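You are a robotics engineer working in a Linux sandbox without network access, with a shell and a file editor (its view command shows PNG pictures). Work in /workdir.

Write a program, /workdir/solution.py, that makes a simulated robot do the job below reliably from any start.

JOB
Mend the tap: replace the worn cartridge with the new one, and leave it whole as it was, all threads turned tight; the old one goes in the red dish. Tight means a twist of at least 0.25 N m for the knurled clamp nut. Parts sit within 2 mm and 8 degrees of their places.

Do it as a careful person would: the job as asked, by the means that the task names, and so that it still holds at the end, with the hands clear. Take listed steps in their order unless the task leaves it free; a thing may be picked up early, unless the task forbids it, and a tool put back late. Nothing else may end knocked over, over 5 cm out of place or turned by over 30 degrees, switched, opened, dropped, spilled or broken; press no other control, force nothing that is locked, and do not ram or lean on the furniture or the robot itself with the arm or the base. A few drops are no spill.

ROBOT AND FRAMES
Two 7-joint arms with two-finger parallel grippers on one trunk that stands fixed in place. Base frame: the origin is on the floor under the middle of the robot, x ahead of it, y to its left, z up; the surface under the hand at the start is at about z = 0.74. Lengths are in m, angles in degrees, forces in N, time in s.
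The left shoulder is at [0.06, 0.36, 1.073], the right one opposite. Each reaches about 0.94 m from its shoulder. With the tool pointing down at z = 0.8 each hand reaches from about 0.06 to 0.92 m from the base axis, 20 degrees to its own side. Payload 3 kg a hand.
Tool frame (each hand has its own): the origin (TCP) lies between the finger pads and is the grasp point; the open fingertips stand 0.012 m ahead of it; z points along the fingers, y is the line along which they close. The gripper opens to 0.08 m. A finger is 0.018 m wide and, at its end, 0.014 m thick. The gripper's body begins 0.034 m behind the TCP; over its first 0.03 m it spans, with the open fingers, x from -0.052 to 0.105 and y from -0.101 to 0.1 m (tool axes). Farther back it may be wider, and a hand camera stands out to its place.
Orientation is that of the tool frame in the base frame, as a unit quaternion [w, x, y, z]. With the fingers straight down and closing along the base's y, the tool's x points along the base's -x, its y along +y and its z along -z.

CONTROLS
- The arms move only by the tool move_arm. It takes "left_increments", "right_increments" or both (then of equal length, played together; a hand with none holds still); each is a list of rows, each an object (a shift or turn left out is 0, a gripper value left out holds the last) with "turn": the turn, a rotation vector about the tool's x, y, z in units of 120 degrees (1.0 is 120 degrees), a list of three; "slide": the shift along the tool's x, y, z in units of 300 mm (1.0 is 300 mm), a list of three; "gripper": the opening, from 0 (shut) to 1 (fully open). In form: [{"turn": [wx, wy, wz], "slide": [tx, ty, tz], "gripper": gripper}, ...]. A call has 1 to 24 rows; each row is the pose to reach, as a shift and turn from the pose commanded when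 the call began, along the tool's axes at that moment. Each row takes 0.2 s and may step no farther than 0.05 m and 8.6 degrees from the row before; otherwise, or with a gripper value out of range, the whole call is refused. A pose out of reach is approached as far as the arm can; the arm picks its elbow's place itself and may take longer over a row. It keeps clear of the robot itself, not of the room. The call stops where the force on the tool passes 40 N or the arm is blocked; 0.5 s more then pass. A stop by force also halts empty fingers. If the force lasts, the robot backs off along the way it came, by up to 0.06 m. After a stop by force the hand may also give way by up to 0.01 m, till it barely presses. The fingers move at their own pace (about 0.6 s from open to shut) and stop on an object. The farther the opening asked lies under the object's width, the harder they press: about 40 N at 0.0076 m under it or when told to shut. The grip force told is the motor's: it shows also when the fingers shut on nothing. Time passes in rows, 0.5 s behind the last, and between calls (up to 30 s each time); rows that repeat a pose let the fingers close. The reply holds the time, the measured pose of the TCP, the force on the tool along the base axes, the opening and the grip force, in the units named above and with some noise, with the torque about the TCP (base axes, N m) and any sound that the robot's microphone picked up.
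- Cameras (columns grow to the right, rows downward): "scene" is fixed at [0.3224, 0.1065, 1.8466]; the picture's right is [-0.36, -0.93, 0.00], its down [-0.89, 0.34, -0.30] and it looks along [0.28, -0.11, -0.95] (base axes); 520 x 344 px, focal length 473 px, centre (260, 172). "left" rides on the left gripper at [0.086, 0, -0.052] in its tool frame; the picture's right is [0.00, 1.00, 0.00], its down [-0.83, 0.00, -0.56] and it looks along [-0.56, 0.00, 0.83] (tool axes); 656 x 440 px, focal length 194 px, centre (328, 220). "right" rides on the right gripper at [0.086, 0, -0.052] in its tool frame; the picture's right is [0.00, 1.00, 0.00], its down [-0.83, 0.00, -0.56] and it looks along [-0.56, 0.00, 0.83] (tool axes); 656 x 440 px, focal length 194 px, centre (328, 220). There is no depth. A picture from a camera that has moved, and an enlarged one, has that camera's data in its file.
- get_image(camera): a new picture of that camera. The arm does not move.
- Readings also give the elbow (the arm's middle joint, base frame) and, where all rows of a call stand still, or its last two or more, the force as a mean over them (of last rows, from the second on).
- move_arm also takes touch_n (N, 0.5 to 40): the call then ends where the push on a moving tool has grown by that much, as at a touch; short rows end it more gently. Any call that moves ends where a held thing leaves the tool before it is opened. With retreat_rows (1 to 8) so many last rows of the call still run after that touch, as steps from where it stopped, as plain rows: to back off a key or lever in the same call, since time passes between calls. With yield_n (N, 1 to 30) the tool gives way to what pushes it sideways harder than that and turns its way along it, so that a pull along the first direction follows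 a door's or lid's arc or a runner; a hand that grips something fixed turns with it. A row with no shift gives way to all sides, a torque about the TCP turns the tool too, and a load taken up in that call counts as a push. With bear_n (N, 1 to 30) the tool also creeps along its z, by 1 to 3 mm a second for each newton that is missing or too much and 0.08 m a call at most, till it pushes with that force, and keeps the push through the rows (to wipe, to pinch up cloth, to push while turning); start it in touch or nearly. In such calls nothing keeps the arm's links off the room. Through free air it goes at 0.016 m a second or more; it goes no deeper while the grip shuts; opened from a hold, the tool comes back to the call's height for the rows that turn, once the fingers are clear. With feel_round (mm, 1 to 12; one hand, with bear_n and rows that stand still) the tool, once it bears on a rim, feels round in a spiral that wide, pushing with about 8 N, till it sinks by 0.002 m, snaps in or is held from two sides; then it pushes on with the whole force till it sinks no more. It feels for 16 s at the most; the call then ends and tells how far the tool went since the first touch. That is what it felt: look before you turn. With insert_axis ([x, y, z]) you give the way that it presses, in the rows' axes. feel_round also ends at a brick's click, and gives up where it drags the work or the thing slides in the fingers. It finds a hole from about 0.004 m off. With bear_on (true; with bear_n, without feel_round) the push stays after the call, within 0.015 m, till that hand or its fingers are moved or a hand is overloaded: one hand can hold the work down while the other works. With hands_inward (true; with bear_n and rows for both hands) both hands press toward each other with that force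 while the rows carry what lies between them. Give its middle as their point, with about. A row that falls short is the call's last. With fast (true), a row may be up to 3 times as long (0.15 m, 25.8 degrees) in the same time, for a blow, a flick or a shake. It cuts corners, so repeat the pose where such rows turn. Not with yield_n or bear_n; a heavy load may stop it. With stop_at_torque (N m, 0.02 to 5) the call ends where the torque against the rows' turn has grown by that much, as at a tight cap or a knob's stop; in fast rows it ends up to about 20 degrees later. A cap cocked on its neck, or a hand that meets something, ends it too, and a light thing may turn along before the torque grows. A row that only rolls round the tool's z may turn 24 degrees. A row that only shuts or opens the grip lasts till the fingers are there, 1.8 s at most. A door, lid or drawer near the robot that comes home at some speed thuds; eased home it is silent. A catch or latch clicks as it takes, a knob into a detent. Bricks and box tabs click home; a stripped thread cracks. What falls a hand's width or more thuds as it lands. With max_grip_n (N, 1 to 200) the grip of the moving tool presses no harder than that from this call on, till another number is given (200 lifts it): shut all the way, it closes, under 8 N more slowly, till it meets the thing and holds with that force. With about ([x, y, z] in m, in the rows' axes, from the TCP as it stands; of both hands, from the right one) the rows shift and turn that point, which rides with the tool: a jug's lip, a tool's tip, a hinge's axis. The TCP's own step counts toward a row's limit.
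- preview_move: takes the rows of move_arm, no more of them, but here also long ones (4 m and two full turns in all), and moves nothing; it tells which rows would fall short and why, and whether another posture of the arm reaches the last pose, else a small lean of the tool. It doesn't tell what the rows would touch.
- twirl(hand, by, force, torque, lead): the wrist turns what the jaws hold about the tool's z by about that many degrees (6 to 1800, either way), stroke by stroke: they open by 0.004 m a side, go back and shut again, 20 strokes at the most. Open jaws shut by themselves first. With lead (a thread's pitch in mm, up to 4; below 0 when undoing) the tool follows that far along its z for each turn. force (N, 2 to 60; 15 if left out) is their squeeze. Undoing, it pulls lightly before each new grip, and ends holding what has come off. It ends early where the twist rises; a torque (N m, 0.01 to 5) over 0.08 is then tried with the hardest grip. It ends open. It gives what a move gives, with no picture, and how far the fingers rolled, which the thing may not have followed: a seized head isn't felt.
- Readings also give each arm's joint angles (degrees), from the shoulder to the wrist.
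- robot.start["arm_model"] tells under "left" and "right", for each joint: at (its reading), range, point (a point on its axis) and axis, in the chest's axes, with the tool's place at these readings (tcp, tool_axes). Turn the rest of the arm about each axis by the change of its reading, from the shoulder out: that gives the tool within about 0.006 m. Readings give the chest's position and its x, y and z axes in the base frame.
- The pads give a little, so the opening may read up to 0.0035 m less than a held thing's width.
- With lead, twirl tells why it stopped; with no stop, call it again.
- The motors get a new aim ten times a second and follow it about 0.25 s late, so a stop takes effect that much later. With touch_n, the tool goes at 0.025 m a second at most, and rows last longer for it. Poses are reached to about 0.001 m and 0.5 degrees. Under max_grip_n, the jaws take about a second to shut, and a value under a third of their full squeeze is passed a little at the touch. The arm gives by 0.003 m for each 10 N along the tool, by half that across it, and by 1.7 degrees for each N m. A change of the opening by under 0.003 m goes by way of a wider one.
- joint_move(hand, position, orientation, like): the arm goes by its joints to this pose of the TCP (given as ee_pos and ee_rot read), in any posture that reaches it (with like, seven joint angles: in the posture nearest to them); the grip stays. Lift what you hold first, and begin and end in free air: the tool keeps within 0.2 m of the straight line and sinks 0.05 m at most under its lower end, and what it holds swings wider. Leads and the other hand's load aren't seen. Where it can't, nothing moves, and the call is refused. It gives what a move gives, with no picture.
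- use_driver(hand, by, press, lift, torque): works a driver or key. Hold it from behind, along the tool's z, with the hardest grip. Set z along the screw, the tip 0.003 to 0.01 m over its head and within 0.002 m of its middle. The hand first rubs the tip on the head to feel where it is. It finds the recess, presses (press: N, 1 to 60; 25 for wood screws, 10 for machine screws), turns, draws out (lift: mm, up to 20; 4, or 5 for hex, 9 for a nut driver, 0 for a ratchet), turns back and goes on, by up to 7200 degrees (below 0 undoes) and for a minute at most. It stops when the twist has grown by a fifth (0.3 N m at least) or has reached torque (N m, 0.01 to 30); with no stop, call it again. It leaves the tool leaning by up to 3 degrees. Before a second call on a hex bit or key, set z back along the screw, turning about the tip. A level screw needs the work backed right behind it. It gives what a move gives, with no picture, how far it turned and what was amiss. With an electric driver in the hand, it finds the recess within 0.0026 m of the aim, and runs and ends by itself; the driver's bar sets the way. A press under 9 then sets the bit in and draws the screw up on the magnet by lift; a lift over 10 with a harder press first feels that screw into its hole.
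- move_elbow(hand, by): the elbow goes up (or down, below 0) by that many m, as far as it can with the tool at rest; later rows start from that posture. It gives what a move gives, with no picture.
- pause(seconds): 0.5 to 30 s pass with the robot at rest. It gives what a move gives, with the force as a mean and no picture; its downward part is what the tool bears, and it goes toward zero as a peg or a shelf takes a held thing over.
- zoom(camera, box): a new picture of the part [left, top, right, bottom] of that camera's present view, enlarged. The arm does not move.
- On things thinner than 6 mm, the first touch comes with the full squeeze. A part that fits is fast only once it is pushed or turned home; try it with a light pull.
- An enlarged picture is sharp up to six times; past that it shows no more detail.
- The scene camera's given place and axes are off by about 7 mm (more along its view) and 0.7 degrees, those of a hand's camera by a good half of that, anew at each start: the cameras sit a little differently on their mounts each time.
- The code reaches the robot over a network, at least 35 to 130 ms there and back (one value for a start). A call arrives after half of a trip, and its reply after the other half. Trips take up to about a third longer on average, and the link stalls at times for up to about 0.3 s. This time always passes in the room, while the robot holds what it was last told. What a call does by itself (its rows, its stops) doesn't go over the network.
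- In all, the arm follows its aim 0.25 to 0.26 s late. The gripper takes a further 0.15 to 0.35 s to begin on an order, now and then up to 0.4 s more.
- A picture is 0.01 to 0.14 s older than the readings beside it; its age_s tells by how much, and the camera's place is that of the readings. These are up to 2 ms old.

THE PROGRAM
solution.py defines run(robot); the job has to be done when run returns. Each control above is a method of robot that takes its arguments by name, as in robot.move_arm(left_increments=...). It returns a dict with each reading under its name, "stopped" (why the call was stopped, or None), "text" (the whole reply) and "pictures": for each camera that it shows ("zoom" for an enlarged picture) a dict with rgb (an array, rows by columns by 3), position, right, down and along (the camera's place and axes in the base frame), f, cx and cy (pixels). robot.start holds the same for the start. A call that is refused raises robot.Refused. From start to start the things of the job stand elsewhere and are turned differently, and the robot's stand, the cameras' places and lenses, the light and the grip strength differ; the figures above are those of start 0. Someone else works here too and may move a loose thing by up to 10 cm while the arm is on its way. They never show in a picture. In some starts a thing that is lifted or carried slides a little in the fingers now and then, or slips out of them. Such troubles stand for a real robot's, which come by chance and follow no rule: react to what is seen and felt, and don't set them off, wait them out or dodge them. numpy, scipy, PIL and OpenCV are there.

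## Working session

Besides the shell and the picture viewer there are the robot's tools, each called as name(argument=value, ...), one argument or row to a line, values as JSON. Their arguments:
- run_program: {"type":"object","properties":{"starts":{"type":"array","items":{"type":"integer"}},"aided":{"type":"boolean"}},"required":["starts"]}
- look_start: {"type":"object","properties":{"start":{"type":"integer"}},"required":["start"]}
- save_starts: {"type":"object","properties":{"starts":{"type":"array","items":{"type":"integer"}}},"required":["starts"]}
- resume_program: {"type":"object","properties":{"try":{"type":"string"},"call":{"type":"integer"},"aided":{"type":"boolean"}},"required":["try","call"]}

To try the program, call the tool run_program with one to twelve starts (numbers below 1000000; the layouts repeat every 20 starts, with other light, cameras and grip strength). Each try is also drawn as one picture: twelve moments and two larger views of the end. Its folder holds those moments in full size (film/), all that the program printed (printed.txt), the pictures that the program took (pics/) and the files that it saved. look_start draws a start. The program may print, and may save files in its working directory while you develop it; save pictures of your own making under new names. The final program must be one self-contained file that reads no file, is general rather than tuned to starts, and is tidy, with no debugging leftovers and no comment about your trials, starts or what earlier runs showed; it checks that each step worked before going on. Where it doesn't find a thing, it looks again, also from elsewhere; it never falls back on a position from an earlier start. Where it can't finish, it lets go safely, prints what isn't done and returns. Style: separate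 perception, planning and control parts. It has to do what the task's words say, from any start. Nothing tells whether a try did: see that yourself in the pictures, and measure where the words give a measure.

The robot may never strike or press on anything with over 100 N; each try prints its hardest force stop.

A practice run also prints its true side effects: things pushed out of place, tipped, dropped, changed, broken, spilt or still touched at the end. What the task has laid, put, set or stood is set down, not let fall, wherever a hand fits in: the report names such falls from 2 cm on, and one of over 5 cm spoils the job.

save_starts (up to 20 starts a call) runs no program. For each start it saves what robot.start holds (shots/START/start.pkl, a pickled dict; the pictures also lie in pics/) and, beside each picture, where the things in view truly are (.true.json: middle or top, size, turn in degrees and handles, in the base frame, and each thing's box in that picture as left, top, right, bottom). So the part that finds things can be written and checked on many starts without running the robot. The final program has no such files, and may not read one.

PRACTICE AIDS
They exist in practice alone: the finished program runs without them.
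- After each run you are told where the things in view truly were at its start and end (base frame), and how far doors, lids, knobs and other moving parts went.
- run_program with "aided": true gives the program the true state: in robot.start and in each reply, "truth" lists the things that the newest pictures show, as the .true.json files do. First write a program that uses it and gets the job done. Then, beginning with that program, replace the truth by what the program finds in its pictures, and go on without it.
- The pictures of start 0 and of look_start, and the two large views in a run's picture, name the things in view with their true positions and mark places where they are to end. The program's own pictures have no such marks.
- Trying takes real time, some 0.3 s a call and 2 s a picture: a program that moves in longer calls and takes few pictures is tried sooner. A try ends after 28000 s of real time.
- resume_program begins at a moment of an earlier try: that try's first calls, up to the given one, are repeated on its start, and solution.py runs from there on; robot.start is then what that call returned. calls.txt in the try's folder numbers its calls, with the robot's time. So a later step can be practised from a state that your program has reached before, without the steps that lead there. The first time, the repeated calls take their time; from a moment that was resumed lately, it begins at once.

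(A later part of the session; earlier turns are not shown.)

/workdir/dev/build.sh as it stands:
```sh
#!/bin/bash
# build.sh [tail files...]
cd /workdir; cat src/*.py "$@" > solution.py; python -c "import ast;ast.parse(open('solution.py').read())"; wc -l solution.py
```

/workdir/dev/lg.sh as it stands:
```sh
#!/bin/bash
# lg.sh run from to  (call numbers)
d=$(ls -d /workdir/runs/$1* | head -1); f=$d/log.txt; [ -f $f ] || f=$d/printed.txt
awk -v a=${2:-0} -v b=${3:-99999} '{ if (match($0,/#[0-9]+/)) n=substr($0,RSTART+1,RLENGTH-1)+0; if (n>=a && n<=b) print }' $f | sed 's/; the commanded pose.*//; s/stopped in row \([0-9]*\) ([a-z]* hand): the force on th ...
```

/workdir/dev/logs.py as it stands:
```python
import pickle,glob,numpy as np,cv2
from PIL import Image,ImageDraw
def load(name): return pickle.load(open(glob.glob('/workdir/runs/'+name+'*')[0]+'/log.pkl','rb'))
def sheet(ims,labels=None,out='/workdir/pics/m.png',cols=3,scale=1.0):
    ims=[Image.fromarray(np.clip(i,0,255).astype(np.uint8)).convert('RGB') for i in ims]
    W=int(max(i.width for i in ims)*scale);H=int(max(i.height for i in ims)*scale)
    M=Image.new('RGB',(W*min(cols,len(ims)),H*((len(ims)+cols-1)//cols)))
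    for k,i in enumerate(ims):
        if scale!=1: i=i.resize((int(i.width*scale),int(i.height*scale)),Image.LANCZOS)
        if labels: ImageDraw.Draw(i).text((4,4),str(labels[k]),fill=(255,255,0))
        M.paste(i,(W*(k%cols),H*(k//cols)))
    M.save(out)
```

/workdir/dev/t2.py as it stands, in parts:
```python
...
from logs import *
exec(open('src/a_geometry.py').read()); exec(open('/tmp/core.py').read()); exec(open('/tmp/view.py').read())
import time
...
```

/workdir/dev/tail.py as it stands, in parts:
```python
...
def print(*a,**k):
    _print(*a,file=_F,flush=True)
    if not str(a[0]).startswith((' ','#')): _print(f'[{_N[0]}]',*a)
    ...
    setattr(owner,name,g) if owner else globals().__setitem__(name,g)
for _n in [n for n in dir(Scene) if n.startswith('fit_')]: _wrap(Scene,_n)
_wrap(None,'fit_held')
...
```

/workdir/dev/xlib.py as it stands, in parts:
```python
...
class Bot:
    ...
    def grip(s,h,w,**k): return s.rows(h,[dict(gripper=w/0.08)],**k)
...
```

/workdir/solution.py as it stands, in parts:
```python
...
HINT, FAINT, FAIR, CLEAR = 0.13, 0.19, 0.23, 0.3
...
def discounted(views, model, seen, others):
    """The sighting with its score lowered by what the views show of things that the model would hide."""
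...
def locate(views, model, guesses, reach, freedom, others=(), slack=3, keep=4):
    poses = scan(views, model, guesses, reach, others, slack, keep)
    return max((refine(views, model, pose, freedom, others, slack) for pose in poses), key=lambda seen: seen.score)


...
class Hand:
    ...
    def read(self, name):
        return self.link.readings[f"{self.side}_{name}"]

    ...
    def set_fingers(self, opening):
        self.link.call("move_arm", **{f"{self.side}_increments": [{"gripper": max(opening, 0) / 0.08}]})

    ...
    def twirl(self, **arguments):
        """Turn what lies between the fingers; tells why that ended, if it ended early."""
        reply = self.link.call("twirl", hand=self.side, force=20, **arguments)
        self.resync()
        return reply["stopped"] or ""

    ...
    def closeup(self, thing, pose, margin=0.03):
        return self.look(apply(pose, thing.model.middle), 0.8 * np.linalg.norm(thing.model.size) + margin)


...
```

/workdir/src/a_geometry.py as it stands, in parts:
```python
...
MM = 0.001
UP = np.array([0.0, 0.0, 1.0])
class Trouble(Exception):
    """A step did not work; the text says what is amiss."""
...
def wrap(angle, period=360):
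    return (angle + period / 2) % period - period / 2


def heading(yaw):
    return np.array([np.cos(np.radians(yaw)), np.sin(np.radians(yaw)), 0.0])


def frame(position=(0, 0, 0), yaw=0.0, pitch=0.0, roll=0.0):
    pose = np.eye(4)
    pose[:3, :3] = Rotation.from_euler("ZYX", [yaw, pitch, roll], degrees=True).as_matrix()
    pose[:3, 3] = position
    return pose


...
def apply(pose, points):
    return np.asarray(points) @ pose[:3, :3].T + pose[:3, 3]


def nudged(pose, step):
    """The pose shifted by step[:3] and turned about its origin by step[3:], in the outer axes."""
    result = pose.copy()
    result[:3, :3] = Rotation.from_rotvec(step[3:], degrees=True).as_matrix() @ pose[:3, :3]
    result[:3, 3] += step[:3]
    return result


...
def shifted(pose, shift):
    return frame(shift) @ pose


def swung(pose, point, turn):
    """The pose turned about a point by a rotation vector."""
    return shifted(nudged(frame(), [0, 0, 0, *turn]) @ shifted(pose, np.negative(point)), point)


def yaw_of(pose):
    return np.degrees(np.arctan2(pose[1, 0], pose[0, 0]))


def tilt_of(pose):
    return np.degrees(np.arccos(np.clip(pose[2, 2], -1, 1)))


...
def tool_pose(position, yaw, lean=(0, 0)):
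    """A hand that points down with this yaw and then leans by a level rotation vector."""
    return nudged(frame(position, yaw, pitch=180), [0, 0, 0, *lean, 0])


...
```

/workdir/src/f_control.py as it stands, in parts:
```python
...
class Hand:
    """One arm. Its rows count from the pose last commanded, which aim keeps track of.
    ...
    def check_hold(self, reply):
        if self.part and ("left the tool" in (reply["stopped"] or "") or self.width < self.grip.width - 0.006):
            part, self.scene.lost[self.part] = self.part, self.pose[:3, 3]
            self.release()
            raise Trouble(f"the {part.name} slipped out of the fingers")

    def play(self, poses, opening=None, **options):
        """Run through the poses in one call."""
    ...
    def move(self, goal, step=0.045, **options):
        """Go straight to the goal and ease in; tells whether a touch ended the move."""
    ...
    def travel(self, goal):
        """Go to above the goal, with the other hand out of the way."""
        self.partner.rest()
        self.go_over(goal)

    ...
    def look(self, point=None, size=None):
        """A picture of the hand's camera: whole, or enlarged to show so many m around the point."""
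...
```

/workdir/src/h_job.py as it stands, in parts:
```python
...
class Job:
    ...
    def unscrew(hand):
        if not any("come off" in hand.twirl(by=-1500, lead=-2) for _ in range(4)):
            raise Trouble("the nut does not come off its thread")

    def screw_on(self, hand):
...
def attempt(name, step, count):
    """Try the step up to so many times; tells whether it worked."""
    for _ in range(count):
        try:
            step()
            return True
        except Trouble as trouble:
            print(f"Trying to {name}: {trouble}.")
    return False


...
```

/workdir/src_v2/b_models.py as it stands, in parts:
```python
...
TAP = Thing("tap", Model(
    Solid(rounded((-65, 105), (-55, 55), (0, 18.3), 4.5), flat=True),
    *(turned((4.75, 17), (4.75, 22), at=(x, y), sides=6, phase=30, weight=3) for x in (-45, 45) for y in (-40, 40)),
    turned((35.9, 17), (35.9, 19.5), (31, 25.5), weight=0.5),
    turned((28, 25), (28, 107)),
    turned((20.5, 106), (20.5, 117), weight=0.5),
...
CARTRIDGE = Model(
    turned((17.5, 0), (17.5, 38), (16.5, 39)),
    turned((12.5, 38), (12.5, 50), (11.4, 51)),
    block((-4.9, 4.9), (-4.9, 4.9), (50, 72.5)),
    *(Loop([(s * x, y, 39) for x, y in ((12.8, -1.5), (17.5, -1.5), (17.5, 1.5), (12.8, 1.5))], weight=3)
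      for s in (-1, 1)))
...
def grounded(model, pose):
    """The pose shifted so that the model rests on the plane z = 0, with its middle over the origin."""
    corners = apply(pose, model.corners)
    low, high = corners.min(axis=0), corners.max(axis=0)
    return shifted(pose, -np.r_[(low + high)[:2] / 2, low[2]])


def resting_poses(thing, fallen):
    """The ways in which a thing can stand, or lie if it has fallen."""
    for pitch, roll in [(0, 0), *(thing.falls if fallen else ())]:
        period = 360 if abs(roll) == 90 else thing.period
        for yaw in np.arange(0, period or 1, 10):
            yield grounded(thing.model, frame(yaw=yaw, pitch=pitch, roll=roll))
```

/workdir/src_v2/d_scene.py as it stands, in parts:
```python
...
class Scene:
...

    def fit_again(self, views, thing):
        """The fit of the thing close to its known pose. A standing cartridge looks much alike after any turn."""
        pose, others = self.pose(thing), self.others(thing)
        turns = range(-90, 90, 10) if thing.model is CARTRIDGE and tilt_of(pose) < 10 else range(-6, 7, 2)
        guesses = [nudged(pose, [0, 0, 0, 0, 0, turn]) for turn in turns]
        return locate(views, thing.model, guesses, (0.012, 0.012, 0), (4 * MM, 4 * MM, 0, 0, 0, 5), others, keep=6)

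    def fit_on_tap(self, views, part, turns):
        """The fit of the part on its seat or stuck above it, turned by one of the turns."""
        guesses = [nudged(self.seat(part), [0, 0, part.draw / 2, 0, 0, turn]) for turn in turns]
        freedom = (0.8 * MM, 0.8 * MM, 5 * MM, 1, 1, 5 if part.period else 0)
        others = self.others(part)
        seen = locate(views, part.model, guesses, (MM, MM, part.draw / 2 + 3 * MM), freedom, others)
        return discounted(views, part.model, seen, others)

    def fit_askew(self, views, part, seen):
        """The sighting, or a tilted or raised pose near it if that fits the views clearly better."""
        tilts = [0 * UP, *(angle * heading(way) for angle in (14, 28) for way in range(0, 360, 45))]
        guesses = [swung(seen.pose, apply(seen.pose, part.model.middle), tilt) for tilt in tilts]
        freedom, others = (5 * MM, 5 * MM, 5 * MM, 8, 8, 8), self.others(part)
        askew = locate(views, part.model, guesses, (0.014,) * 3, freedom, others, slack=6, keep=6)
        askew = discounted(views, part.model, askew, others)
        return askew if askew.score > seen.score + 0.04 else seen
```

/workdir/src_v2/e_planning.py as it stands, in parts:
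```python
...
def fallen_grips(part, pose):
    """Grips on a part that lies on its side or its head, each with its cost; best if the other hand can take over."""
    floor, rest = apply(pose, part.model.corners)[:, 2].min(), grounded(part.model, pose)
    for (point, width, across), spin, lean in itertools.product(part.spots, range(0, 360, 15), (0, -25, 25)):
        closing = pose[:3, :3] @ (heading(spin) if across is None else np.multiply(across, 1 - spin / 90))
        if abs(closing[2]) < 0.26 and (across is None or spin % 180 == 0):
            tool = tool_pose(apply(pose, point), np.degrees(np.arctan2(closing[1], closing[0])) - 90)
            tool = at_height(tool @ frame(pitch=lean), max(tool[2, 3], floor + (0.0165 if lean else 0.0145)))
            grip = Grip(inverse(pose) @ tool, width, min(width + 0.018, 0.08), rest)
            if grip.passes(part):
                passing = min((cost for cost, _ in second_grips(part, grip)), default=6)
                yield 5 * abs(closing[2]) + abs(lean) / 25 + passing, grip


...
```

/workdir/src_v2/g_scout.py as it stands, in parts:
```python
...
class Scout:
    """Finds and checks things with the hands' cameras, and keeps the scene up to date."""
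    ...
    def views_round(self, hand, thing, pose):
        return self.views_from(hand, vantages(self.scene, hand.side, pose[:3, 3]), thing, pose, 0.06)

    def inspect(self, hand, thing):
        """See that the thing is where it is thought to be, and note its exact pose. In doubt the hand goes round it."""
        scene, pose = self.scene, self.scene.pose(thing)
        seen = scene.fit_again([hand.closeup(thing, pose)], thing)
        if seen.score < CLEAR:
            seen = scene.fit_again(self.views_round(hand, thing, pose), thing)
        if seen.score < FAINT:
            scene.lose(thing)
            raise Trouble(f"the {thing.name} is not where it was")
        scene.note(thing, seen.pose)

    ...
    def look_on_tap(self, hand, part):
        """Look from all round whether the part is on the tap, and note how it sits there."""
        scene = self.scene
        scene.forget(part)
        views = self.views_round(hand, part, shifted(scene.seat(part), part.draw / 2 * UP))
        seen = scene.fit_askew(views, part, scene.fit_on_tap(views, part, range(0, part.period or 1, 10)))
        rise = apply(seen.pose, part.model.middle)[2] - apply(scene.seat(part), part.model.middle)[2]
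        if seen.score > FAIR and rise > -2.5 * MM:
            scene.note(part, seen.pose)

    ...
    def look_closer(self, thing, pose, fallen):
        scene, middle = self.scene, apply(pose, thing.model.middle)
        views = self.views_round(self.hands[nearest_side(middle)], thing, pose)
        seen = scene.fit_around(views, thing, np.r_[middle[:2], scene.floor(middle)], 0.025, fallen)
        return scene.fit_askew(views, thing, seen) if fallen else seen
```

```bash
cd /workdir; python - <<'EOF'
def sub(f,a,b):
    s=open(f).read(); assert s.count(a)==1,(f,a,s.count(a)); open(f,'w').write(s.replace(a,b))
sub('src/h_job.py','''        if not any("come off" in hand.twirl(by=-1500, lead=-2) for _ in range(4)):
            raise Trouble("the nut does not come off its thread")
''','''        reason = next(filter(None, (hand.twirl(by=-1500, lead=-2) for _ in range(4))), "")
        if "come off" not in reason:
            hand.set_fingers(0.08)
            raise Trouble("the nut does not come off its thread")
''')
sub('src/d_scene.py','''    def fit_again(self, views, thing):
        """The fit of the thing close to its known pose. A standing cartridge looks much alike after any turn."""
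        pose, others = self.pose(thing), self.others(thing)
        turns = range(-90, 90, 10) if thing.model is CARTRIDGE and tilt_of(pose) < 10 else range(-6, 7, 2)
        guesses = [nudged(pose, [0, 0, 0, 0, 0, turn]) for turn in turns]
        return locate(views, thing.model, guesses, (0.012, 0.012, 0), (4 * MM, 4 * MM, 0, 0, 0, 5), others, keep=6)
''','''    def fit_again(self, views, thing, reach, turn):
        """The fit of the thing close to its known pose. A standing cartridge looks much alike after any turn."""
        pose, others = self.pose(thing), self.others(thing)
        turns = range(-90, 90, 10) if thing.model is CARTRIDGE and tilt_of(pose) < 10 else range(-turn, turn + 1, 2)
        guesses = [nudged(pose, [0, 0, 0, 0, 0, yaw]) for yaw in turns]
        return locate(views, thing.model, guesses, (reach, reach, 0), (4 * MM, 4 * MM, 0, 0, 0, 5), others, keep=6)
''')
sub('src/g_scout.py','''        seen = scene.fit_again([hand.closeup(thing, pose)], thing)
        if seen.score < CLEAR:
            seen = scene.fit_again(self.views_round(hand, thing, pose), thing)
''','''        seen = scene.fit_again([hand.closeup(thing, pose)], thing, reach=0.012, turn=6)
        if seen.score < CLEAR:
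            seen = scene.fit_again(self.views_round(hand, thing, pose), thing, reach=0.025, turn=20)
''')
sub('src/d_scene.py','''    def fit_askew(self, views, part, seen):
        """The sighting, or a tilted or raised pose near it if that fits the views clearly better."""
        tilts = [0 * UP, *(angle * heading(way) for angle in (14, 28) for way in range(0, 360, 45))]
        guesses = [swung(seen.pose, apply(seen.pose, part.model.middle), tilt) for tilt in tilts]
        freedom, others = (5 * MM, 5 * MM, 5 * MM, 8, 8, 8), self.others(part)
        askew = locate(views, part.model, guesses, (0.014,) * 3, freedom, others, slack=6, keep=6)
        askew = discounted(views, part.model, askew, others)
        return askew if askew.score > seen.score + 0.04 else seen
''','''    def fit_askew(self, views, part, seen, guesses):
        """The sighting, or a pose near one of the guesses if that fits the views clearly better."""
        freedom, others = (5 * MM, 5 * MM, 5 * MM, 8, 8, 8), self.others(part)
        askew = locate(views, part.model, guesses, (0.014,) * 3, freedom, others, slack=6, keep=6)
        askew = discounted(views, part.model, askew, others)
        return askew if askew.score > seen.score + 0.04 else seen

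    def fit_caught(self, views, part):
        """The fit of a part that may have come down on the tap in any way; a cartridge may lie across its mouth."""
        seen, seat = self.fit_on_tap(views, part, range(0, part.period or 1, 10)), self.seat(part)
        uprights = [seen.pose, shifted(seat, part.draw / 3 * UP)]
        seen = self.fit_askew(views, part, seen, [pose for upright in uprights for pose in leaning(part, upright)])
        if part.model is CARTRIDGE and seen.score < CLEAR:
            mouth = shifted(seat, 0.04 * UP)
            seen = self.fit_askew(views, part, seen, tilted(mouth, mouth[:3, 3], (42, 55, 68, 81), 15))
        return seen
''')
sub('src/b_models.py','''            yield grounded(thing.model, frame(yaw=yaw, pitch=pitch, roll=roll))
''','''            yield grounded(thing.model, frame(yaw=yaw, pitch=pitch, roll=roll))


def leaning(part, pose):
    """The pose, and the ways in which the part may lean from it on something."""
    return [pose, *tilted(pose, apply(pose, part.model.middle), (14, 28), 45)]


def levelled(part, pose):
    """How a part would lie if it were laid down flat from this pose."""
    axis = np.cross(UP, pose[:3, 2])
    turn = -wrap(tilt_of(pose), 90) * axis / max(np.linalg.norm(axis), 1e-9)
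    return grounded(part.model, nudged(pose, [0, 0, 0, *turn]))
''')
sub('src/a_geometry.py','''def yaw_of(pose):''','''def tilted(pose, point, angles, spacing):
    """The pose tilted about the point by each of the angles, in directions so many degrees apart."""
    return [swung(pose, point, angle * heading(way)) for angle in angles for way in range(0, 360, spacing)]


def yaw_of(pose):''')
sub('src/e_planning.py',"[:, 2].min(), grounded(part.model, pose)","[:, 2].min(), levelled(part, pose)")
sub('src/g_scout.py','''        seen = scene.fit_askew(views, part, scene.fit_on_tap(views, part, range(0, part.period or 1, 10)))
''','''        self.inspect(hand, TAP)
        seen = scene.fit_caught(views, part)
''')
sub('src/g_scout.py',"scene.fit_askew(views, thing, seen) if fallen","scene.fit_askew(views, thing, seen, leaning(thing, seen.pose)) if fallen")
sub('src/h_job.py',"except Trouble as trouble:","except (Trouble, ValueError) as trouble:")
sub('dev/tail.py',"if n.startswith('fit_')]","if n.startswith('fit_') and n!='fit_caught']")
EOF
dev/build.sh; awk 'length>120' solution.py
```

```text
1706 solution.py
```

run_program(
  starts=[21,33],
)

```text
start 21: the program ran to its end; ended at 678 s after 247 calls; force stops 0; side effects: none; picture: runs/036_start21/film.png
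truly, at the start (base frame, m): mixer tap middle [0.534, -0.141, 0.798], turned -49.0 degrees; new cartridge middle [0.532, 0.33, 0.777], turned -6.0 degrees; chrome dome cover middle [0.516, -0.121, 0.859], turned -49.0 degrees; tap lever middle [0.538, -0.146, 0.892], turned -49.0 degrees; mixer scrap top [0.5, -0.39, 0.744], turned -62.0 degrees; red dish middle [0.5, -0.39, 0.751], turned -62.0 degrees; grey parts tray middle [0.454, 0.117, 0.746], turned -78.0 degrees; tap leaflet middle [0.799, -0.163, 0.873], turned -77.0 degrees
truly, at the end (base frame, m): mixer tap middle [0.533, -0.141, 0.798], turned -49.0 degrees; new cartridge middle [0.515, -0.121, 0.856], turned -49.0 degrees; chrome dome cover middle [0.515, -0.121, 0.859], turned -33.0 degrees; knurled clamp nut middle [0.515, -0.121, 0.855], turned -132.0 degrees; tap lever middle [0.538, -0.147, 0.892], turned -49.0 degrees; worn cartridge middle [0.5, -0.39, 0.78], turned -140.0 degrees; mixer scrap top [0.5, -0.39, 0.744], turned -62.0 degrees
Trying to fit the new cartridge: the new cartridge slipped out of the fingers.
The tap is mended.

start 33: the program ran to its end; ended at 642 s after 252 calls; force stops 0; side effects: none; picture: runs/036_start33/film.png
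truly, at the start (base frame, m): mixer tap middle [0.562, -0.126, 0.798], turned -131.0 degrees; new cartridge middle [0.554, 0.131, 0.78], turned 72.0 degrees; chrome dome cover middle [0.58, -0.105, 0.859], turned -131.0 degrees; tap lever middle [0.557, -0.131, 0.892], turned -131.0 degrees; mixer scrap top [0.519, -0.317, 0.744], turned -101.0 degrees; red dish middle [0.519, -0.317, 0.751], turned -101.0 degrees; grey parts tray middle [0.614, 0.203, 0.746], turned -104.0 degrees
truly, at the end (base frame, m): mixer tap middle [0.562, -0.126, 0.798], turned -131.0 degrees; new cartridge middle [0.58, -0.105, 0.856], turned 49.0 degrees; chrome dome cover middle [0.58, -0.106, 0.859], turned -133.0 degrees; knurled clamp nut middle [0.58, -0.105, 0.855], turned 71.0 degrees; tap lever middle [0.557, -0.131, 0.892], turned -131.0 degrees; worn cartridge middle [0.519, -0.317, 0.78], turned -120.0 degrees; mixer scrap top [0.519, -0.317, 0.744], turned -101.0 degrees
Trying to fit the clamp nut: the clamp nut is not where it was.
The tap is mended.
```

View /workdir/runs/036_start21/film.png

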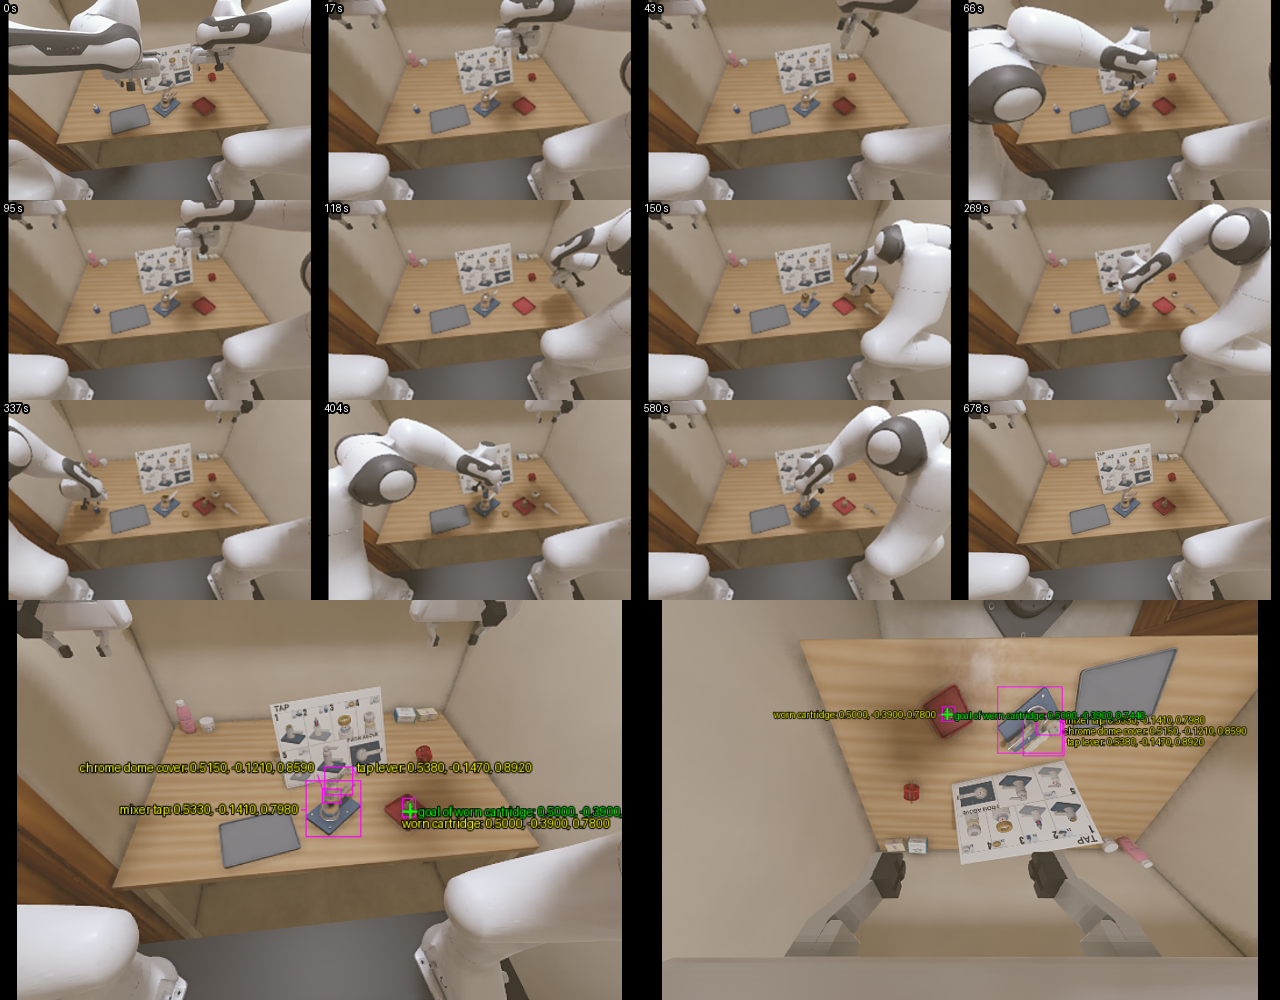

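```bash
cd /workdir; ls runs/036_start21 runs/036_start21/pics | head -20; grep -n -i "twirl\|left the" runs/036_start21/calls.txt | cut -c1-250; grep -n -i "twirl" runs/036_start33/calls.txt | cut -c1-250
```

```text
runs/036_start21:
calls.txt
film
film.png
pics
printed.txt
solution.py

runs/036_start21/pics:
000_left.json
000_left.png
000_right.json
000_right.png
000_scene.json
000_scene.png
004_left.json
004_left.png
009_right.json
009_right.png
010_right.json
90:90 235.8 s twirl
91:91 269.1 s twirl
181:181 503.9 s twirl
183:183 547.7 s twirl
86:86 223.3 s twirl
87:87 242.5 s twirl
179:179 471.7 s twirl
181:181 506.5 s twirl
```

```bash
cd /workdir; ls pics | head -50; ls runs | head -20; ls runs/001*/pics | head -40
```

```text
a.png
all_scene.png
b.png
c.png
m.png
m2.png
002_start0
003_start0
004_start0
005_start0
006_start0
007_start0
008_start0
009_start0
010_start0
011_start0
012_start0
013_start0
014_start0
015_start0
016_start0
017_start0
018_start0
019_start0
020_start0
021_start0ls: cannot access 'runs/001*/pics': No such file or directory
```

```bash
cd /workdir; for d in runs/00[2-6]*; do echo $d; ls $d/pics | grep zoom.png | tr '\n' ' '; head -c 600 $d/solution.py | grep -i zoom; done; python - <<'EOF'
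import sys; sys.path.insert(0,'dev')
from logs import *
fs=sorted(glob.glob('runs/00[2-3]*/pics/*zoom.png'))[:24]
sheet([np.array(Image.open(f).convert('RGB')) for f in fs],[f[5:8]+f[-13:] for f in fs],cols=6,scale=.45)
EOF
```

```text
runs/002_start0
        r=robot.zoom(camera='scene',box=box)
        p=r['pictures']['zoom']; print({k:(v if k!='rgb' else v.shape) for k,v in p.items()})
        r=robot.zoom(camera='right',box=box)
        p=r['pictures']['zoom']; print({k:(v if k!='rgb' e
runs/003_start0
runs/004_start0
runs/005_start0
runs/006_start0ls: cannot access 'runs/002_start0/pics': No such file or directory
ls: cannot access 'runs/003_start0/pics': No such file or directory
ls: cannot access 'runs/004_start0/pics': No such file or directory
ls: cannot access 'runs/005_start0/pics': No such file or directory
ls: cannot access 'runs/006_start0/pics': No such file or directory
Traceback (most recent call last):
  File "<stdin>", line 4, in <module>
  File "/workdir/dev/logs.py", line 6, in sheet
    W=int(max(i.width for i in ims)*scale);H=int(max(i.height for i in ims)*scale)
          ~~~^^^^^^^^^^^^^^^^^^^^^^
ValueError: max() iterable argument is empty
```

View /workdir/pics/m.png

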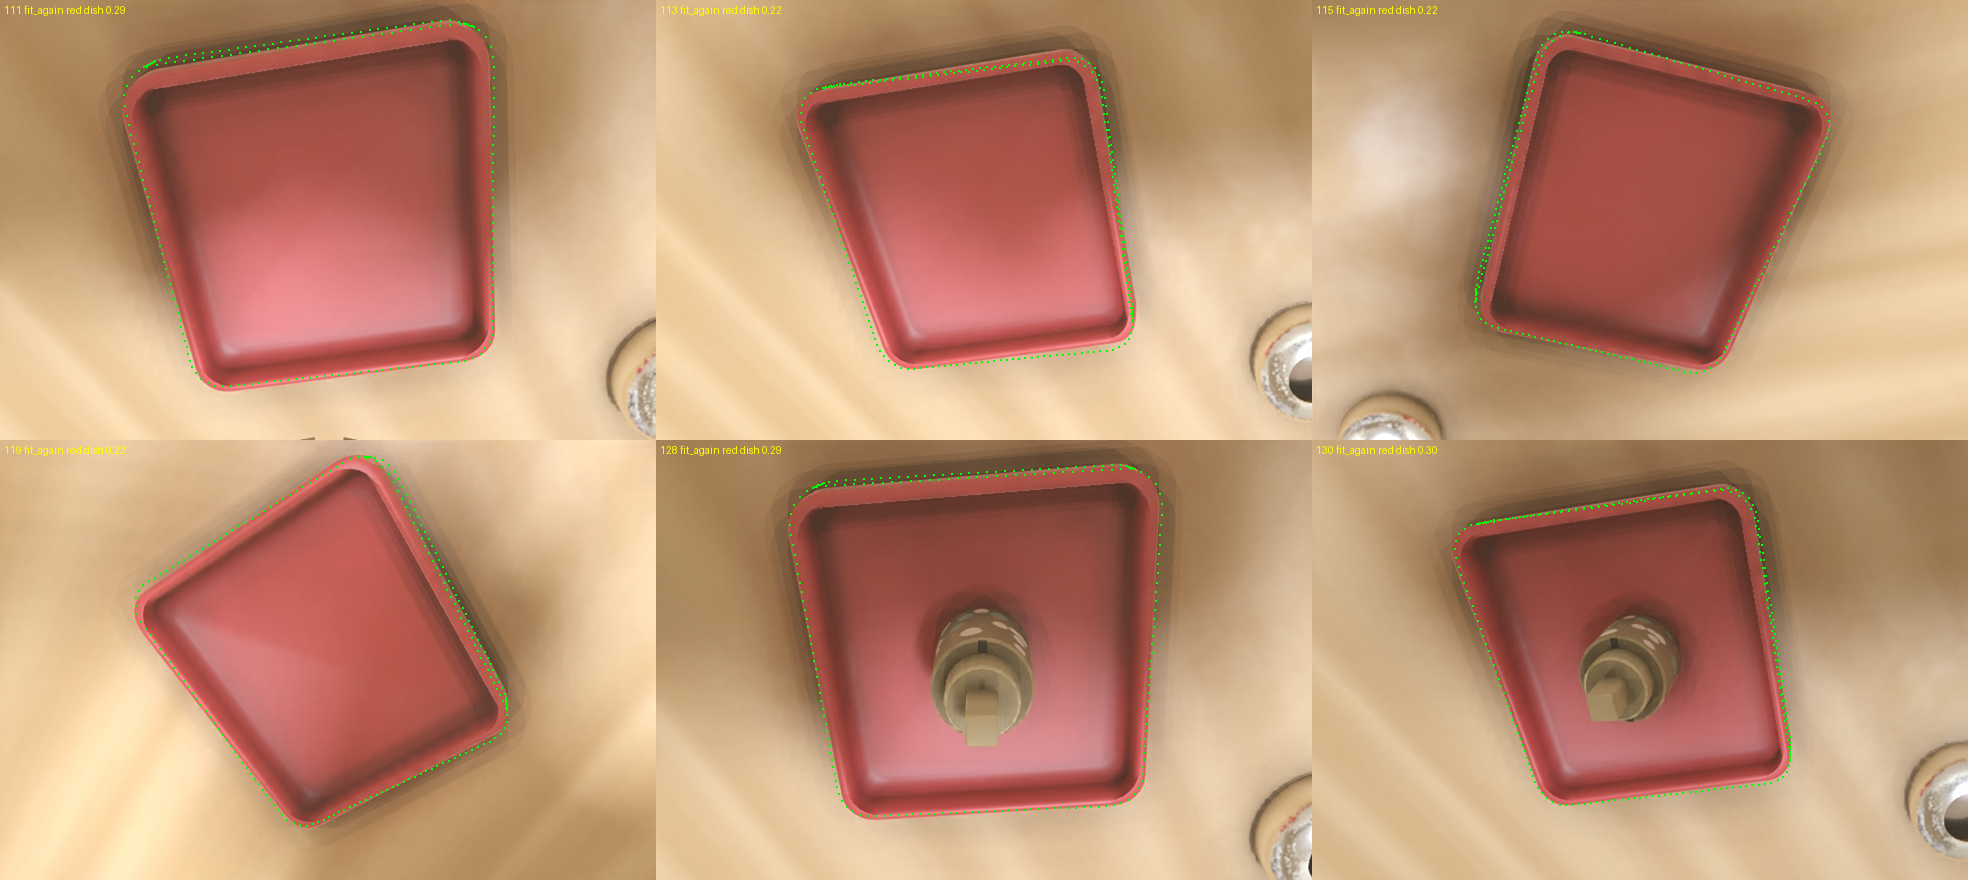

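```bash
cd /workdir; cat > dev/probe.py <<'EOF'


# ---- dev: injected drops   step -> (low, high, tilt sigma, min tilt)
_SCEN={'put the worn':(0.01,0.04,5,0),'fit the new':(0.05,0.10,5,20)}
_RNG=[None]; _ARM=[None]
_attempt=attempt
def attempt(name,step,count):
    if _RNG[0] is None: _RNG[0]=np.random.default_rng(int(abs(_J[0].link.readings['left_ee_pos'][0]*1e4+_J[0].link.readings['right_ee_pos'][1]*1e7)))
    _ARM[0]=next((v for k,v in _SCEN.items() if name.startswith(k)),None)
    return _attempt(name,step,3)
def _drop(h):
    h.play([shifted(h.aim,[.002*k,0,.01*k]) for k in (1,2,3,3)],opening=min(.08,h.grip.width+0.008))
    h.check_hold({'stopped':'left the tool'})
_rise=Hand.rise
def _r(self):
    if self.part and _ARM[0]:
        lo,hi,sig,mn=_ARM[0]; _ARM[0]=None; R=_RNG[0]; z=R.uniform(lo,hi)
        t=np.r_[R.normal(0,sig,2),0]+mn*self.aim[:3,1]*R.choice([-1,1])
        self.move(shifted(self.aim,z*UP)); self.move(nudged(self.aim,[0,0,0,*t]))
        print(f'INJECT drop {self.part.name} {z:.3f} tilt {t.round()} at {self.pose[:3,3]}'); _drop(self)
    _rise(self)
Hand.rise=_r
EOF
cat > dev/leaf.py <<'EOF'

_sv=Scout.calibrate_camera
def _s(self,hand):
    _sv(self,hand)
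    t=_TRUTH.get('tap leaflet')
    if t and hand.side=='right':
        c=np.array(t['centre']); p=self.scene.pose(TAP)[:3,3]; d=(c-p)*[1,1,0]; d/=np.linalg.norm(d); yaw=np.degrees(np.arctan2(d[1],d[0]))
        hand.travel(tool_pose(np.r_[(c-0.13*d)[:2],1.05],yaw+180))
        for s in (0.45,0.25): hand.look(c,s)
Scout.calibrate_camera=_s
EOF
dev/build.sh dev/tail.py dev/probe.py dev/leaf.py
```

```text
1801 solution.py
```

run_program(
  starts=[7,10,12],
  aided=true,
)

```text
start 7: the program ran to its end; ended at 562 s after 236 calls; force stops 0; side effects: none; picture: runs/037_start7/film.png
truly, at the start (base frame, m): mixer tap middle [0.575, -0.013, 0.798], turned -62.0 degrees; new cartridge middle [0.514, 0.362, 0.777], turned -127.0 degrees; chrome dome cover middle [0.562, 0.012, 0.859], turned -62.0 degrees; tap lever middle [0.578, -0.019, 0.892], turned -62.0 degrees; mixer scrap top [0.674, -0.252, 0.744], turned -60.0 degrees; red dish middle [0.674, -0.252, 0.751], turned -60.0 degrees; grey parts tray middle [0.659, 0.312, 0.746], turned -93.0 degrees
truly, at the end (base frame, m): mixer tap middle [0.575, -0.013, 0.798], turned -62.0 degrees; new cartridge middle [0.562, 0.012, 0.857], turned -63.0 degrees; chrome dome cover middle [0.493, 0.13, 0.752], turned -59.0 degrees; knurled clamp nut middle [0.56, 0.141, 0.747], turned -60.0 degrees; tap lever middle [0.698, 0.08, 0.758], turned -60.0 degrees; worn cartridge middle [0.674, -0.252, 0.78], turned -120.0 degrees; mixer scrap top [0.674, -0.252, 0.744], turned -60.0 degrees
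[113] INJECT drop worn cartridge 0.014 tilt [-2.  0.  0.] at [0.5615 0.011  0.9296]
[115] Trying to put the worn cartridge in the red dish: the worn cartridge slipped out of the fingers.
[158] INJECT drop new cartridge 0.072 tilt [-15.  10.   0.] at [0.5128 0.3609 0.8839]
[160] Trying to fit the new cartridge: the new cartridge slipped out of the fingers.
[197] Trying to fit the clamp nut: the fingers met something on their way down.
[215] Trying to fit the clamp nut: the fingers met something on their way down.
[234] Trying to fit the clamp nut: the fingers met something on their way down.
[236] Not done: fit the clamp nut; fit the dome cover; fit the lever; see that the worn cartridge is still in the dish; clear the hands.

start 10: the program ran to its end; ended at 396 s after 140 calls; force stops 0; side effects: mixer worn was dropped, not set down; picture: runs/037_start10/film.png
truly, at the start (base frame, m): mixer tap middle [0.705, -0.114, 0.798], turned -113.0 degrees; new cartridge middle [0.656, 0.114, 0.78], turned -119.0 degrees; chrome dome cover middle [0.716, -0.089, 0.859], turned -113.0 degrees; tap lever middle [0.702, -0.121, 0.892], turned -113.0 degrees; mixer scrap top [0.618, -0.316, 0.744], turned -109.0 degrees; grey parts tray middle [0.648, 0.194, 0.746], turned -119.0 degrees; tap leaflet middle [0.957, 0.036, 0.873], turned -78.0 degrees; red dish middle [0.618, -0.316, 0.751], turned -109.0 degrees
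truly, at the end (base frame, m): mixer tap middle [0.705, -0.114, 0.798], turned -113.0 degrees; new cartridge middle [0.656, 0.114, 0.78], turned -119.0 degrees; chrome dome cover middle [0.721, -0.46, 0.752], turned -140.0 degrees; knurled clamp nut middle [0.59, -0.01, 0.747], turned -80.0 degrees; tap lever middle [0.574, -0.492, 0.758], turned -140.0 degrees; worn cartridge middle [0.658, -0.019, 0.761], turned 28.0 degrees; mixer scrap top [0.618, -0.316, 0.744], turned -109.0 degrees
[110] INJECT drop worn cartridge 0.020 tilt [-3.  4.  0.] at [ 0.7162 -0.0897  0.9348]
[112] Trying to put the worn cartridge in the red dish: the worn cartridge slipped out of the fingers.
[139] Trying to put the worn cartridge in the red dish: no hand can get hold of the worn cartridge.
[139] Trying to put the worn cartridge in the red dish: no hand can get hold of the worn cartridge.
[140] Not done: put the worn cartridge in the red dish; fit the new cartridge; fit the clamp nut; fit the dome cover; fit the lever; see that the worn cartridge is still in the dish; clear the hands.

start 12: the program ran to its end; ended at 419 s after 159 calls; force stops 0; side effects: none; picture: runs/037_start12/film.png
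truly, at the start (base frame, m): mixer tap middle [0.509, -0.031, 0.798], turned -66.0 degrees; new cartridge middle [0.559, 0.183, 0.78], turned 81.0 degrees; chrome dome cover middle [0.498, -0.006, 0.859], turned -66.0 degrees; tap lever middle [0.512, -0.037, 0.892], turned -66.0 degrees; mixer scrap top [0.575, -0.221, 0.744], turned -84.0 degrees; red dish middle [0.575, -0.221, 0.751], turned -84.0 degrees; grey parts tray middle [0.519, 0.271, 0.746], turned -68.0 degrees; tap leaflet middle [0.835, -0.065, 0.873], turned -76.0 degrees; paddle wheel middle [0.775, -0.395, 0.769], turned -100.0 degrees
truly, at the end (base frame, m): mixer tap middle [0.509, -0.031, 0.798], turned -66.0 degrees; new cartridge middle [0.559, 0.183, 0.78], turned 81.0 degrees; chrome dome cover middle [0.449, -0.321, 0.752], turned -98.0 degrees; knurled clamp nut middle [0.549, -0.372, 0.747], turned -101.0 degrees; tap lever middle [0.703, 0.3, 0.758], turned -40.0 degrees; worn cartridge middle [0.481, -0.018, 0.877], turned -58.0 degrees; mixer scrap top [0.575, -0.221, 0.744], turned -84.0 degrees
[122] INJECT drop worn cartridge 0.033 tilt [ 3. -2.  0.] at [ 0.4986 -0.0054  0.9477]
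[124] Trying to put the worn cartridge in the red dish: the worn cartridge slipped out of the fingers.
[141] Trying to put the worn cartridge in the red dish: the fingers did not close on the worn cartridge.
[156] Trying to put the worn cartridge in the red dish: the fingers did not close on the worn cartridge.
[159] Not done: put the worn cartridge in the red dish; fit the new cartridge; fit the clamp nut; fit the dome cover; fit the lever; see that the worn cartridge is still in the dish; clear the hands.
```

```bash
cd /workdir; dev/lg.sh 037_start7 160 240 | grep -v joint_move | head -50; echo; dev/lg.sh 037_start10 112 140 | grep -v joint_move| head -30; echo;  dev/lg.sh 037_start12 124 160 | grep -v joint_move | head -30
```

```text
 #160 t=406 l set_fingers [] p=[0.518, 0.3617, 0.9142] F=[0.1, 0.3, 0.3] Tz=0.01 w=0.0543 g=0.0 
Trying to fit the new cartridge: the new cartridge slipped out of the fingers.
#160 t=406 fit ['new cartridge'] []
#160 t=406 pick ['new cartridge'] []
 #164 fit_around1 new cartridge s=0.44 p=[0.5 0.337 0.7399] yaw=59.5 err [ 0. 0. -0.8] tyaw -126.0
 #171 fit_around3 new cartridge s=0.39 p=[0.5001 0.337 0.7399] yaw=54.2 err [ 0.1 0. -0.8] tyaw -126.0
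 #171 fit_askew3 new cartridge s=0.39 p=[0.5001 0.337 0.7399] yaw=54.2 err [ 0.1 0. -0.8] tyaw -126.0
 #173 fit_again1 new cartridge s=0.40 p=[0.4997 0.3369 0.7399] yaw=54.5 err [-0.3 -0.1 -0.8] tyaw -126.0
 #176 fit_again1 new cartridge s=0.41 p=[0.4997 0.3368 0.7399] yaw=54.4 err [-0.3 -0.2 -0.8] tyaw -126.0
 #178 t=449 l play ['touch_n'] p=[0.5002, 0.3374, 0.7921] F=[-0.1, 0.4, 0.8] Tz=-0.02 w=0.0543 g=0.1 
 #179 t=451 l set_fingers [] p=[0.5001, 0.3373, 0.7922] F=[0.2, 0.6, -0.7] Tz=0.02 w=0.024 g=26.3 
 #180 t=453 l play ['touch_n'] p=[0.5007, 0.3369, 0.8115] F=[0.1, 1.6, -0.9] Tz=0.01 w=0.024 g=26.8 
#181 t=455 seat [] ['left']
 #183 fit_again1 tap s=0.50 p=[0.5619 0.012 0.7399] yaw=-62.4 err [-0.6 1. 0.4] tyaw -62.0
 #185 fit_held1 new cartridge s=0.38 p=[0.5614 0.012 0.8688] yaw=112.1 tilt=0.1 change [0. 0.1 0.4] [-0.3 0. 5.7] hold [-0.8 0. 52.6] err [0.3 0.1 0.1] tyaw -68.0
 #187 fit_held1 new cartridge s=0.39 p=[0.5621 0.0115 0.8688] yaw=117.8 tilt=0.2 change [0. 0. 0.] [-0. -0. -0.1] hold [-0.8 0.1 52.6] err [-0. -0.4 0.1] tyaw -63.0
 #188 t=468 l play ['touch_n'] p=[0.5614, 0.0117, 0.8729] F=[0.3, -0.7, -0.4] Tz=0.0 w=0.0237 g=25.4 TOUCH19
 #189 t=469 l set_fingers [] p=[0.5614, 0.0117, 0.8729] F=[0.3, 0.2, 0.6] Tz=-0.02 w=0.0539 g=0.0 
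 #190 fit_on_tap1 new cartridge s=0.41 p=[0.5617 0.0114 0.8203] yaw=-62.3 tilt=0.4 gap [-0.2 -0.6 0.4] err [-0.4 -0.8 -0.4] tyaw -63.0
#191 t=472 fit ['clamp nut'] []
#191 t=472 pick ['clamp nut'] []
 #193 fit_again1 clamp nut s=0.56 p=[0.5599 0.1415 0.7399] yaw=-61.0 err [-0.1 0.5 -0.1] tyaw -60.0
 #195 fit_again1 clamp nut s=0.55 p=[0.5599 0.1406 0.7399] yaw=-57.0 err [-0.1 -0.4 -0.1] tyaw -60.0
 #197 t=481 l play ['touch_n'] p=[0.5593, 0.1415, 0.777] F=[-0.1, 0.0, 0.1] Tz=0.0 w=0.0776 g=0.0 TOUCH6
Trying to fit the clamp nut: the fingers met something on their way down.
#197 t=481 fit ['clamp nut'] []
#197 t=481 pick ['clamp nut'] []
 #201 fit_around1 clamp nut s=0.48 p=[0.5595 0.1415 0.7399] yaw=-0.1 err [-0.5 0.5 -0.1] tyaw -60.0
 #208 fit_around3 clamp nut s=0.38 p=[0.5594 0.1411 0.7399] yaw=0.1 err [-0.6 0.1 -0.1] tyaw -60.0
 #208 fit_askew3 clamp nut s=0.46 p=[0.5591 0.1411 0.7385] yaw=0.6 tilt=1.2 err [-0.7 0.1 -1.5] tyaw -60.0
 #210 fit_again1 clamp nut s=0.54 p=[0.5598 0.1407 0.7385] yaw=5.1 tilt=1.2 err [-0.1 -0.2 -1.5] tyaw -60.0
 #213 fit_again1 clamp nut s=0.39 p=[0.5597 0.1395 0.7385] yaw=18.0 tilt=1.2 err [-0.1 -1.5 -1.5] tyaw -60.0
 #215 t=518 l play ['touch_n'] p=[0.5607, 0.14, 0.7759] F=[0.4, -0.9, 0.8] Tz=0.02 w=0.0775 g=0.0 TOUCH5
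Trying to fit the clamp nut: the fingers met something on their way down.
#215 t=518 fit ['clamp nut'] []
#215 t=518 pick ['clamp nut'] []
 #219 fit_around1 clamp nut s=0.45 p=[0.5592 0.1407 0.7399] yaw=0.6 err [-0.8 -0.3 -0.1] tyaw -60.0
 #227 fit_around3 clamp nut s=0.41 p=[0.56 0.1411 0.7399] yaw=-0.1 err [-0. 0.1 -0.1] tyaw -60.0
 #227 fit_askew3 clamp nut s=0.41 p=[0.56 0.1411 0.7399] yaw=-0.1 err [-0. 0.1 -0.1] tyaw -60.0
 #229 fit_again1 clamp nut s=0.55 p=[0.5598 0.141 0.7399] yaw=6.3 err [-0.2 -0. -0.1] tyaw -60.0
 #232 fit_again1 clamp nut s=0.54 p=[0.5599 0.1404 0.7399] yaw=3.0 err [-0.1 -0.6 -0.1] tyaw -60.0
 #234 t=557 l play ['touch_n'] p=[0.5595, 0.1408, 0.7769] F=[-0.4, -0.9, 0.6] Tz=-0.03 w=0.0776 g=0.5 TOUCH5
Trying to fit the clamp nut: the fingers met something on their way down.
#234 t=557 withdraw [] []
Not done: fit the clamp nut; fit the dome cover; fit the lever; see that the worn cartridge is still in the dish; clear the hands.

 #112 t=309 r set_fingers [] p=[0.7227, -0.0898, 0.9639] F=[0.1, 0.9, 0.6] Tz=-0.01 w=0.0539 g=0.0 
Trying to put the worn cartridge in the red dish: the worn cartridge slipped out of the fingers.
#112 t=309 discard [] []
#112 t=309 pick ['worn cartridge'] []
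 #121 fit_again1 tap s=0.46 p=[ 0.7154 -0.0903 0.74 ] yaw=-112.9 err [-0.1 -1.2 0.5] tyaw -113.0
 #121 fit_on_tap3 worn cartridge s=0.03 p=[ 0.7155 -0.0903 0.8181] yaw=-113.8 tilt=0.6 gap [ 0.1 0. -2. ] err [ 57.6 -71.6 93.3] tyaw 28.0 ttilt 83
 #121 fit_askew3 worn cartridge s=0.09 p=[ 0.7161 -0.0945 0.8239] yaw=-114.9 tilt=11.1 err [ 57.7 -68.5 98.5] tyaw 28.0 ttilt 83
 #121 fit_askew3 worn cartridge s=0.09 p=[ 0.7161 -0.0945 0.8239] yaw=-114.9 tilt=11.1 err [ 57.7 -68.5 98.5] tyaw 28.0 ttilt 83
 #125 fit_around1 worn cartridge s=0.26 p=[0.634 0.0093 0.7575] yaw=39.6 tilt=90.0 err [-0.9 0.3 -3.5] tyaw 28.0 ttilt 83
 #126 fit_around1 worn cartridge s=0.15 p=[ 0.9335 -0.1226 0.7575] yaw=12.2 tilt=90.0 err [ 283.2 -139. -3.5] tyaw 28.0 ttilt 83
 #127 fit_around1 worn cartridge s=0.23 p=[0.8828 0.0075 0.7575] yaw=18.9 tilt=90.0 err [236.6 -7.8 -3.5] tyaw 28.0 ttilt 83
 #128 fit_around1 worn cartridge s=0.11 p=[ 0.6044 -0.0907 0.7575] yaw=68.9 tilt=90.0 err [-19.8 -84.8 -3.5] tyaw 28.0 ttilt 83
 #129 fit_around1 worn cartridge s=0.13 p=[ 0.9255 -0.0808 0.74 ] yaw=20.1 err [267.5 -61.8 15.3] tyaw 28.0 ttilt 83
 #130 fit_around1 worn cartridge s=0.17 p=[ 0.6725 -0.1318 0.7575] yaw=-112.2 tilt=90.0 err [-19. -99.1 -3.5] tyaw 28.0 ttilt 83
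 #139 fit_around3 worn cartridge s=0.16 p=[0.6361 0.0097 0.7575] yaw=40.0 tilt=90.0 err [ 1.4 0.9 -3.5] tyaw 28.0 ttilt 83
 #139 fit_askew3 worn cartridge s=0.32 p=[0.6364 0.0097 0.7573] yaw=30.0 tilt=84.0 err [0.5 0.2 0.2] tyaw 28.0 ttilt 83
Trying to put the worn cartridge in the red dish: no hand can get hold of the worn cartridge.
#139 t=381 discard [] []
#139 t=381 pick ['worn cartridge'] []
Trying to put the worn cartridge in the red dish: no hand can get hold of the worn cartridge.
#139 t=381 withdraw [] []
Not done: put the worn cartridge in the red dish; fit the new cartridge; fit the clamp nut; fit the dome cover; fit the lever; see that the worn cartridge is still in the dish; clear the han

 #124 t=320 r set_fingers [] p=[0.5038, -0.0056, 0.9791] F=[-0.3, -0.3, -0.6] Tz=-0.01 w=0.054 g=0.0 
Trying to put the worn cartridge in the red dish: the worn cartridge slipped out of the fingers.
#124 t=320 discard [] []
#124 t=320 pick ['worn cartridge'] []
 #132 fit_again1 tap s=0.37 p=[ 0.4979 -0.0057 0.7401] yaw=-66.5 err [-0.3 0.5 0.6] tyaw -66.0
 #132 fit_on_tap3 worn cartridge s=0.04 p=[ 0.4985 -0.0048 0.8357] yaw=44.4 tilt=0.4 gap [ 0.6 0.8 15.6] err [17.8 13.1 -5.1] tyaw -58.0 ttilt 63
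 #132 fit_askew3 worn cartridge s=0.04 p=[ 0.4985 -0.0048 0.8357] yaw=44.4 tilt=0.4 err [17.8 13.1 -5.1] tyaw -58.0 ttilt 63
 #132 fit_askew3 worn cartridge s=0.32 p=[0.507 0.001 0.8608] yaw=-57.6 tilt=62.8 err [ 0.1 -0.1 0.4] tyaw -58.0 ttilt 63
 #137 fit_again1 worn cartridge s=0.38 p=[0.507 0.001 0.8608] yaw=-57.4 tilt=62.8 err [ 0.1 -0.2 0.4] tyaw -58.0 ttilt 63
 #139 t=366 l play ['touch_n'] p=[0.4954, -0.0078, 0.8687] F=[-0.3, -0.7, -0.5] Tz=0.02 w=0.053 g=0.1 
 #140 t=367 l set_fingers [] p=[0.4955, -0.0078, 0.8688] F=[0.5, 0.3, -0.6] Tz=-0.11 w=0.0398 g=31.8 
 #141 t=368 l set_fingers [] p=[0.4955, -0.0078, 0.8688] F=[0.4, -0.3, -1.0] Tz=0.01 w=0.0536 g=0.0 
Trying to put the worn cartridge in the red dish: the fingers did not close on the worn cartridge.
#141 t=368 discard [] []
#141 t=368 pick ['worn cartridge'] []
 #150 fit_again1 tap s=0.41 p=[ 0.4985 -0.0054 0.7401] yaw=-66.3 err [0.4 0.9 0.6] tyaw -66.0
 #150 fit_on_tap3 worn cartridge s=0.01 p=[ 0.499 -0.0051 0.8169] yaw=22.5 tilt=0.7 gap [ 0.5 0.2 -3.2] err [ 18.5 13.1 -23.8] tyaw -58.0 ttilt 63
 #150 fit_askew3 worn cartridge s=0.07 p=[0.5034 0.0103 0.8242] yaw=22.0 tilt=12.5 err [ 22.3 20.4 -17.4] tyaw -58.0 ttilt 63
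 #150 fit_askew3 worn cartridge s=0.33 p=[0.5067 0.0014 0.8609] yaw=-57.9 tilt=62.6 err [ 0.1 -0. 0.6] tyaw -58.0 ttilt 63
 #152 fit_again1 worn cartridge s=0.37 p=[0.5068 0.0007 0.8609] yaw=-58.5 tilt=62.6 err [-0. -0.4 0.6] tyaw -58.0 ttilt 63
 #154 t=408 l play ['touch_n'] p=[0.4947, -0.0077, 0.869] F=[-0.7, 0.2, -0.7] Tz=0.0 w=0.0536 g=0.0 
 #155 t=410 l set_fingers [] p=[0.495, -0.008, 0.8691] F=[1.6, -1.0, -0.3] Tz=0.05 w=0.0395 g=32.5 
 #156 t=411 l set_fingers [] p=[0.495, -0.0079, 0.8691] F=[-0.2, -0.1, -0.4] Tz=0.0 w=0.0539 g=0.1 
Trying to put the worn cartridge in the red dish: the fingers did not close on the worn cartridge.
#156 t=411 withdraw [] []
Not done: put the worn cartridge in the red dish; fit the new cartridge; fit the clamp nut; fit the dome cover; fit the lever; see that the worn cartridge is still in the dish; clear the han
```

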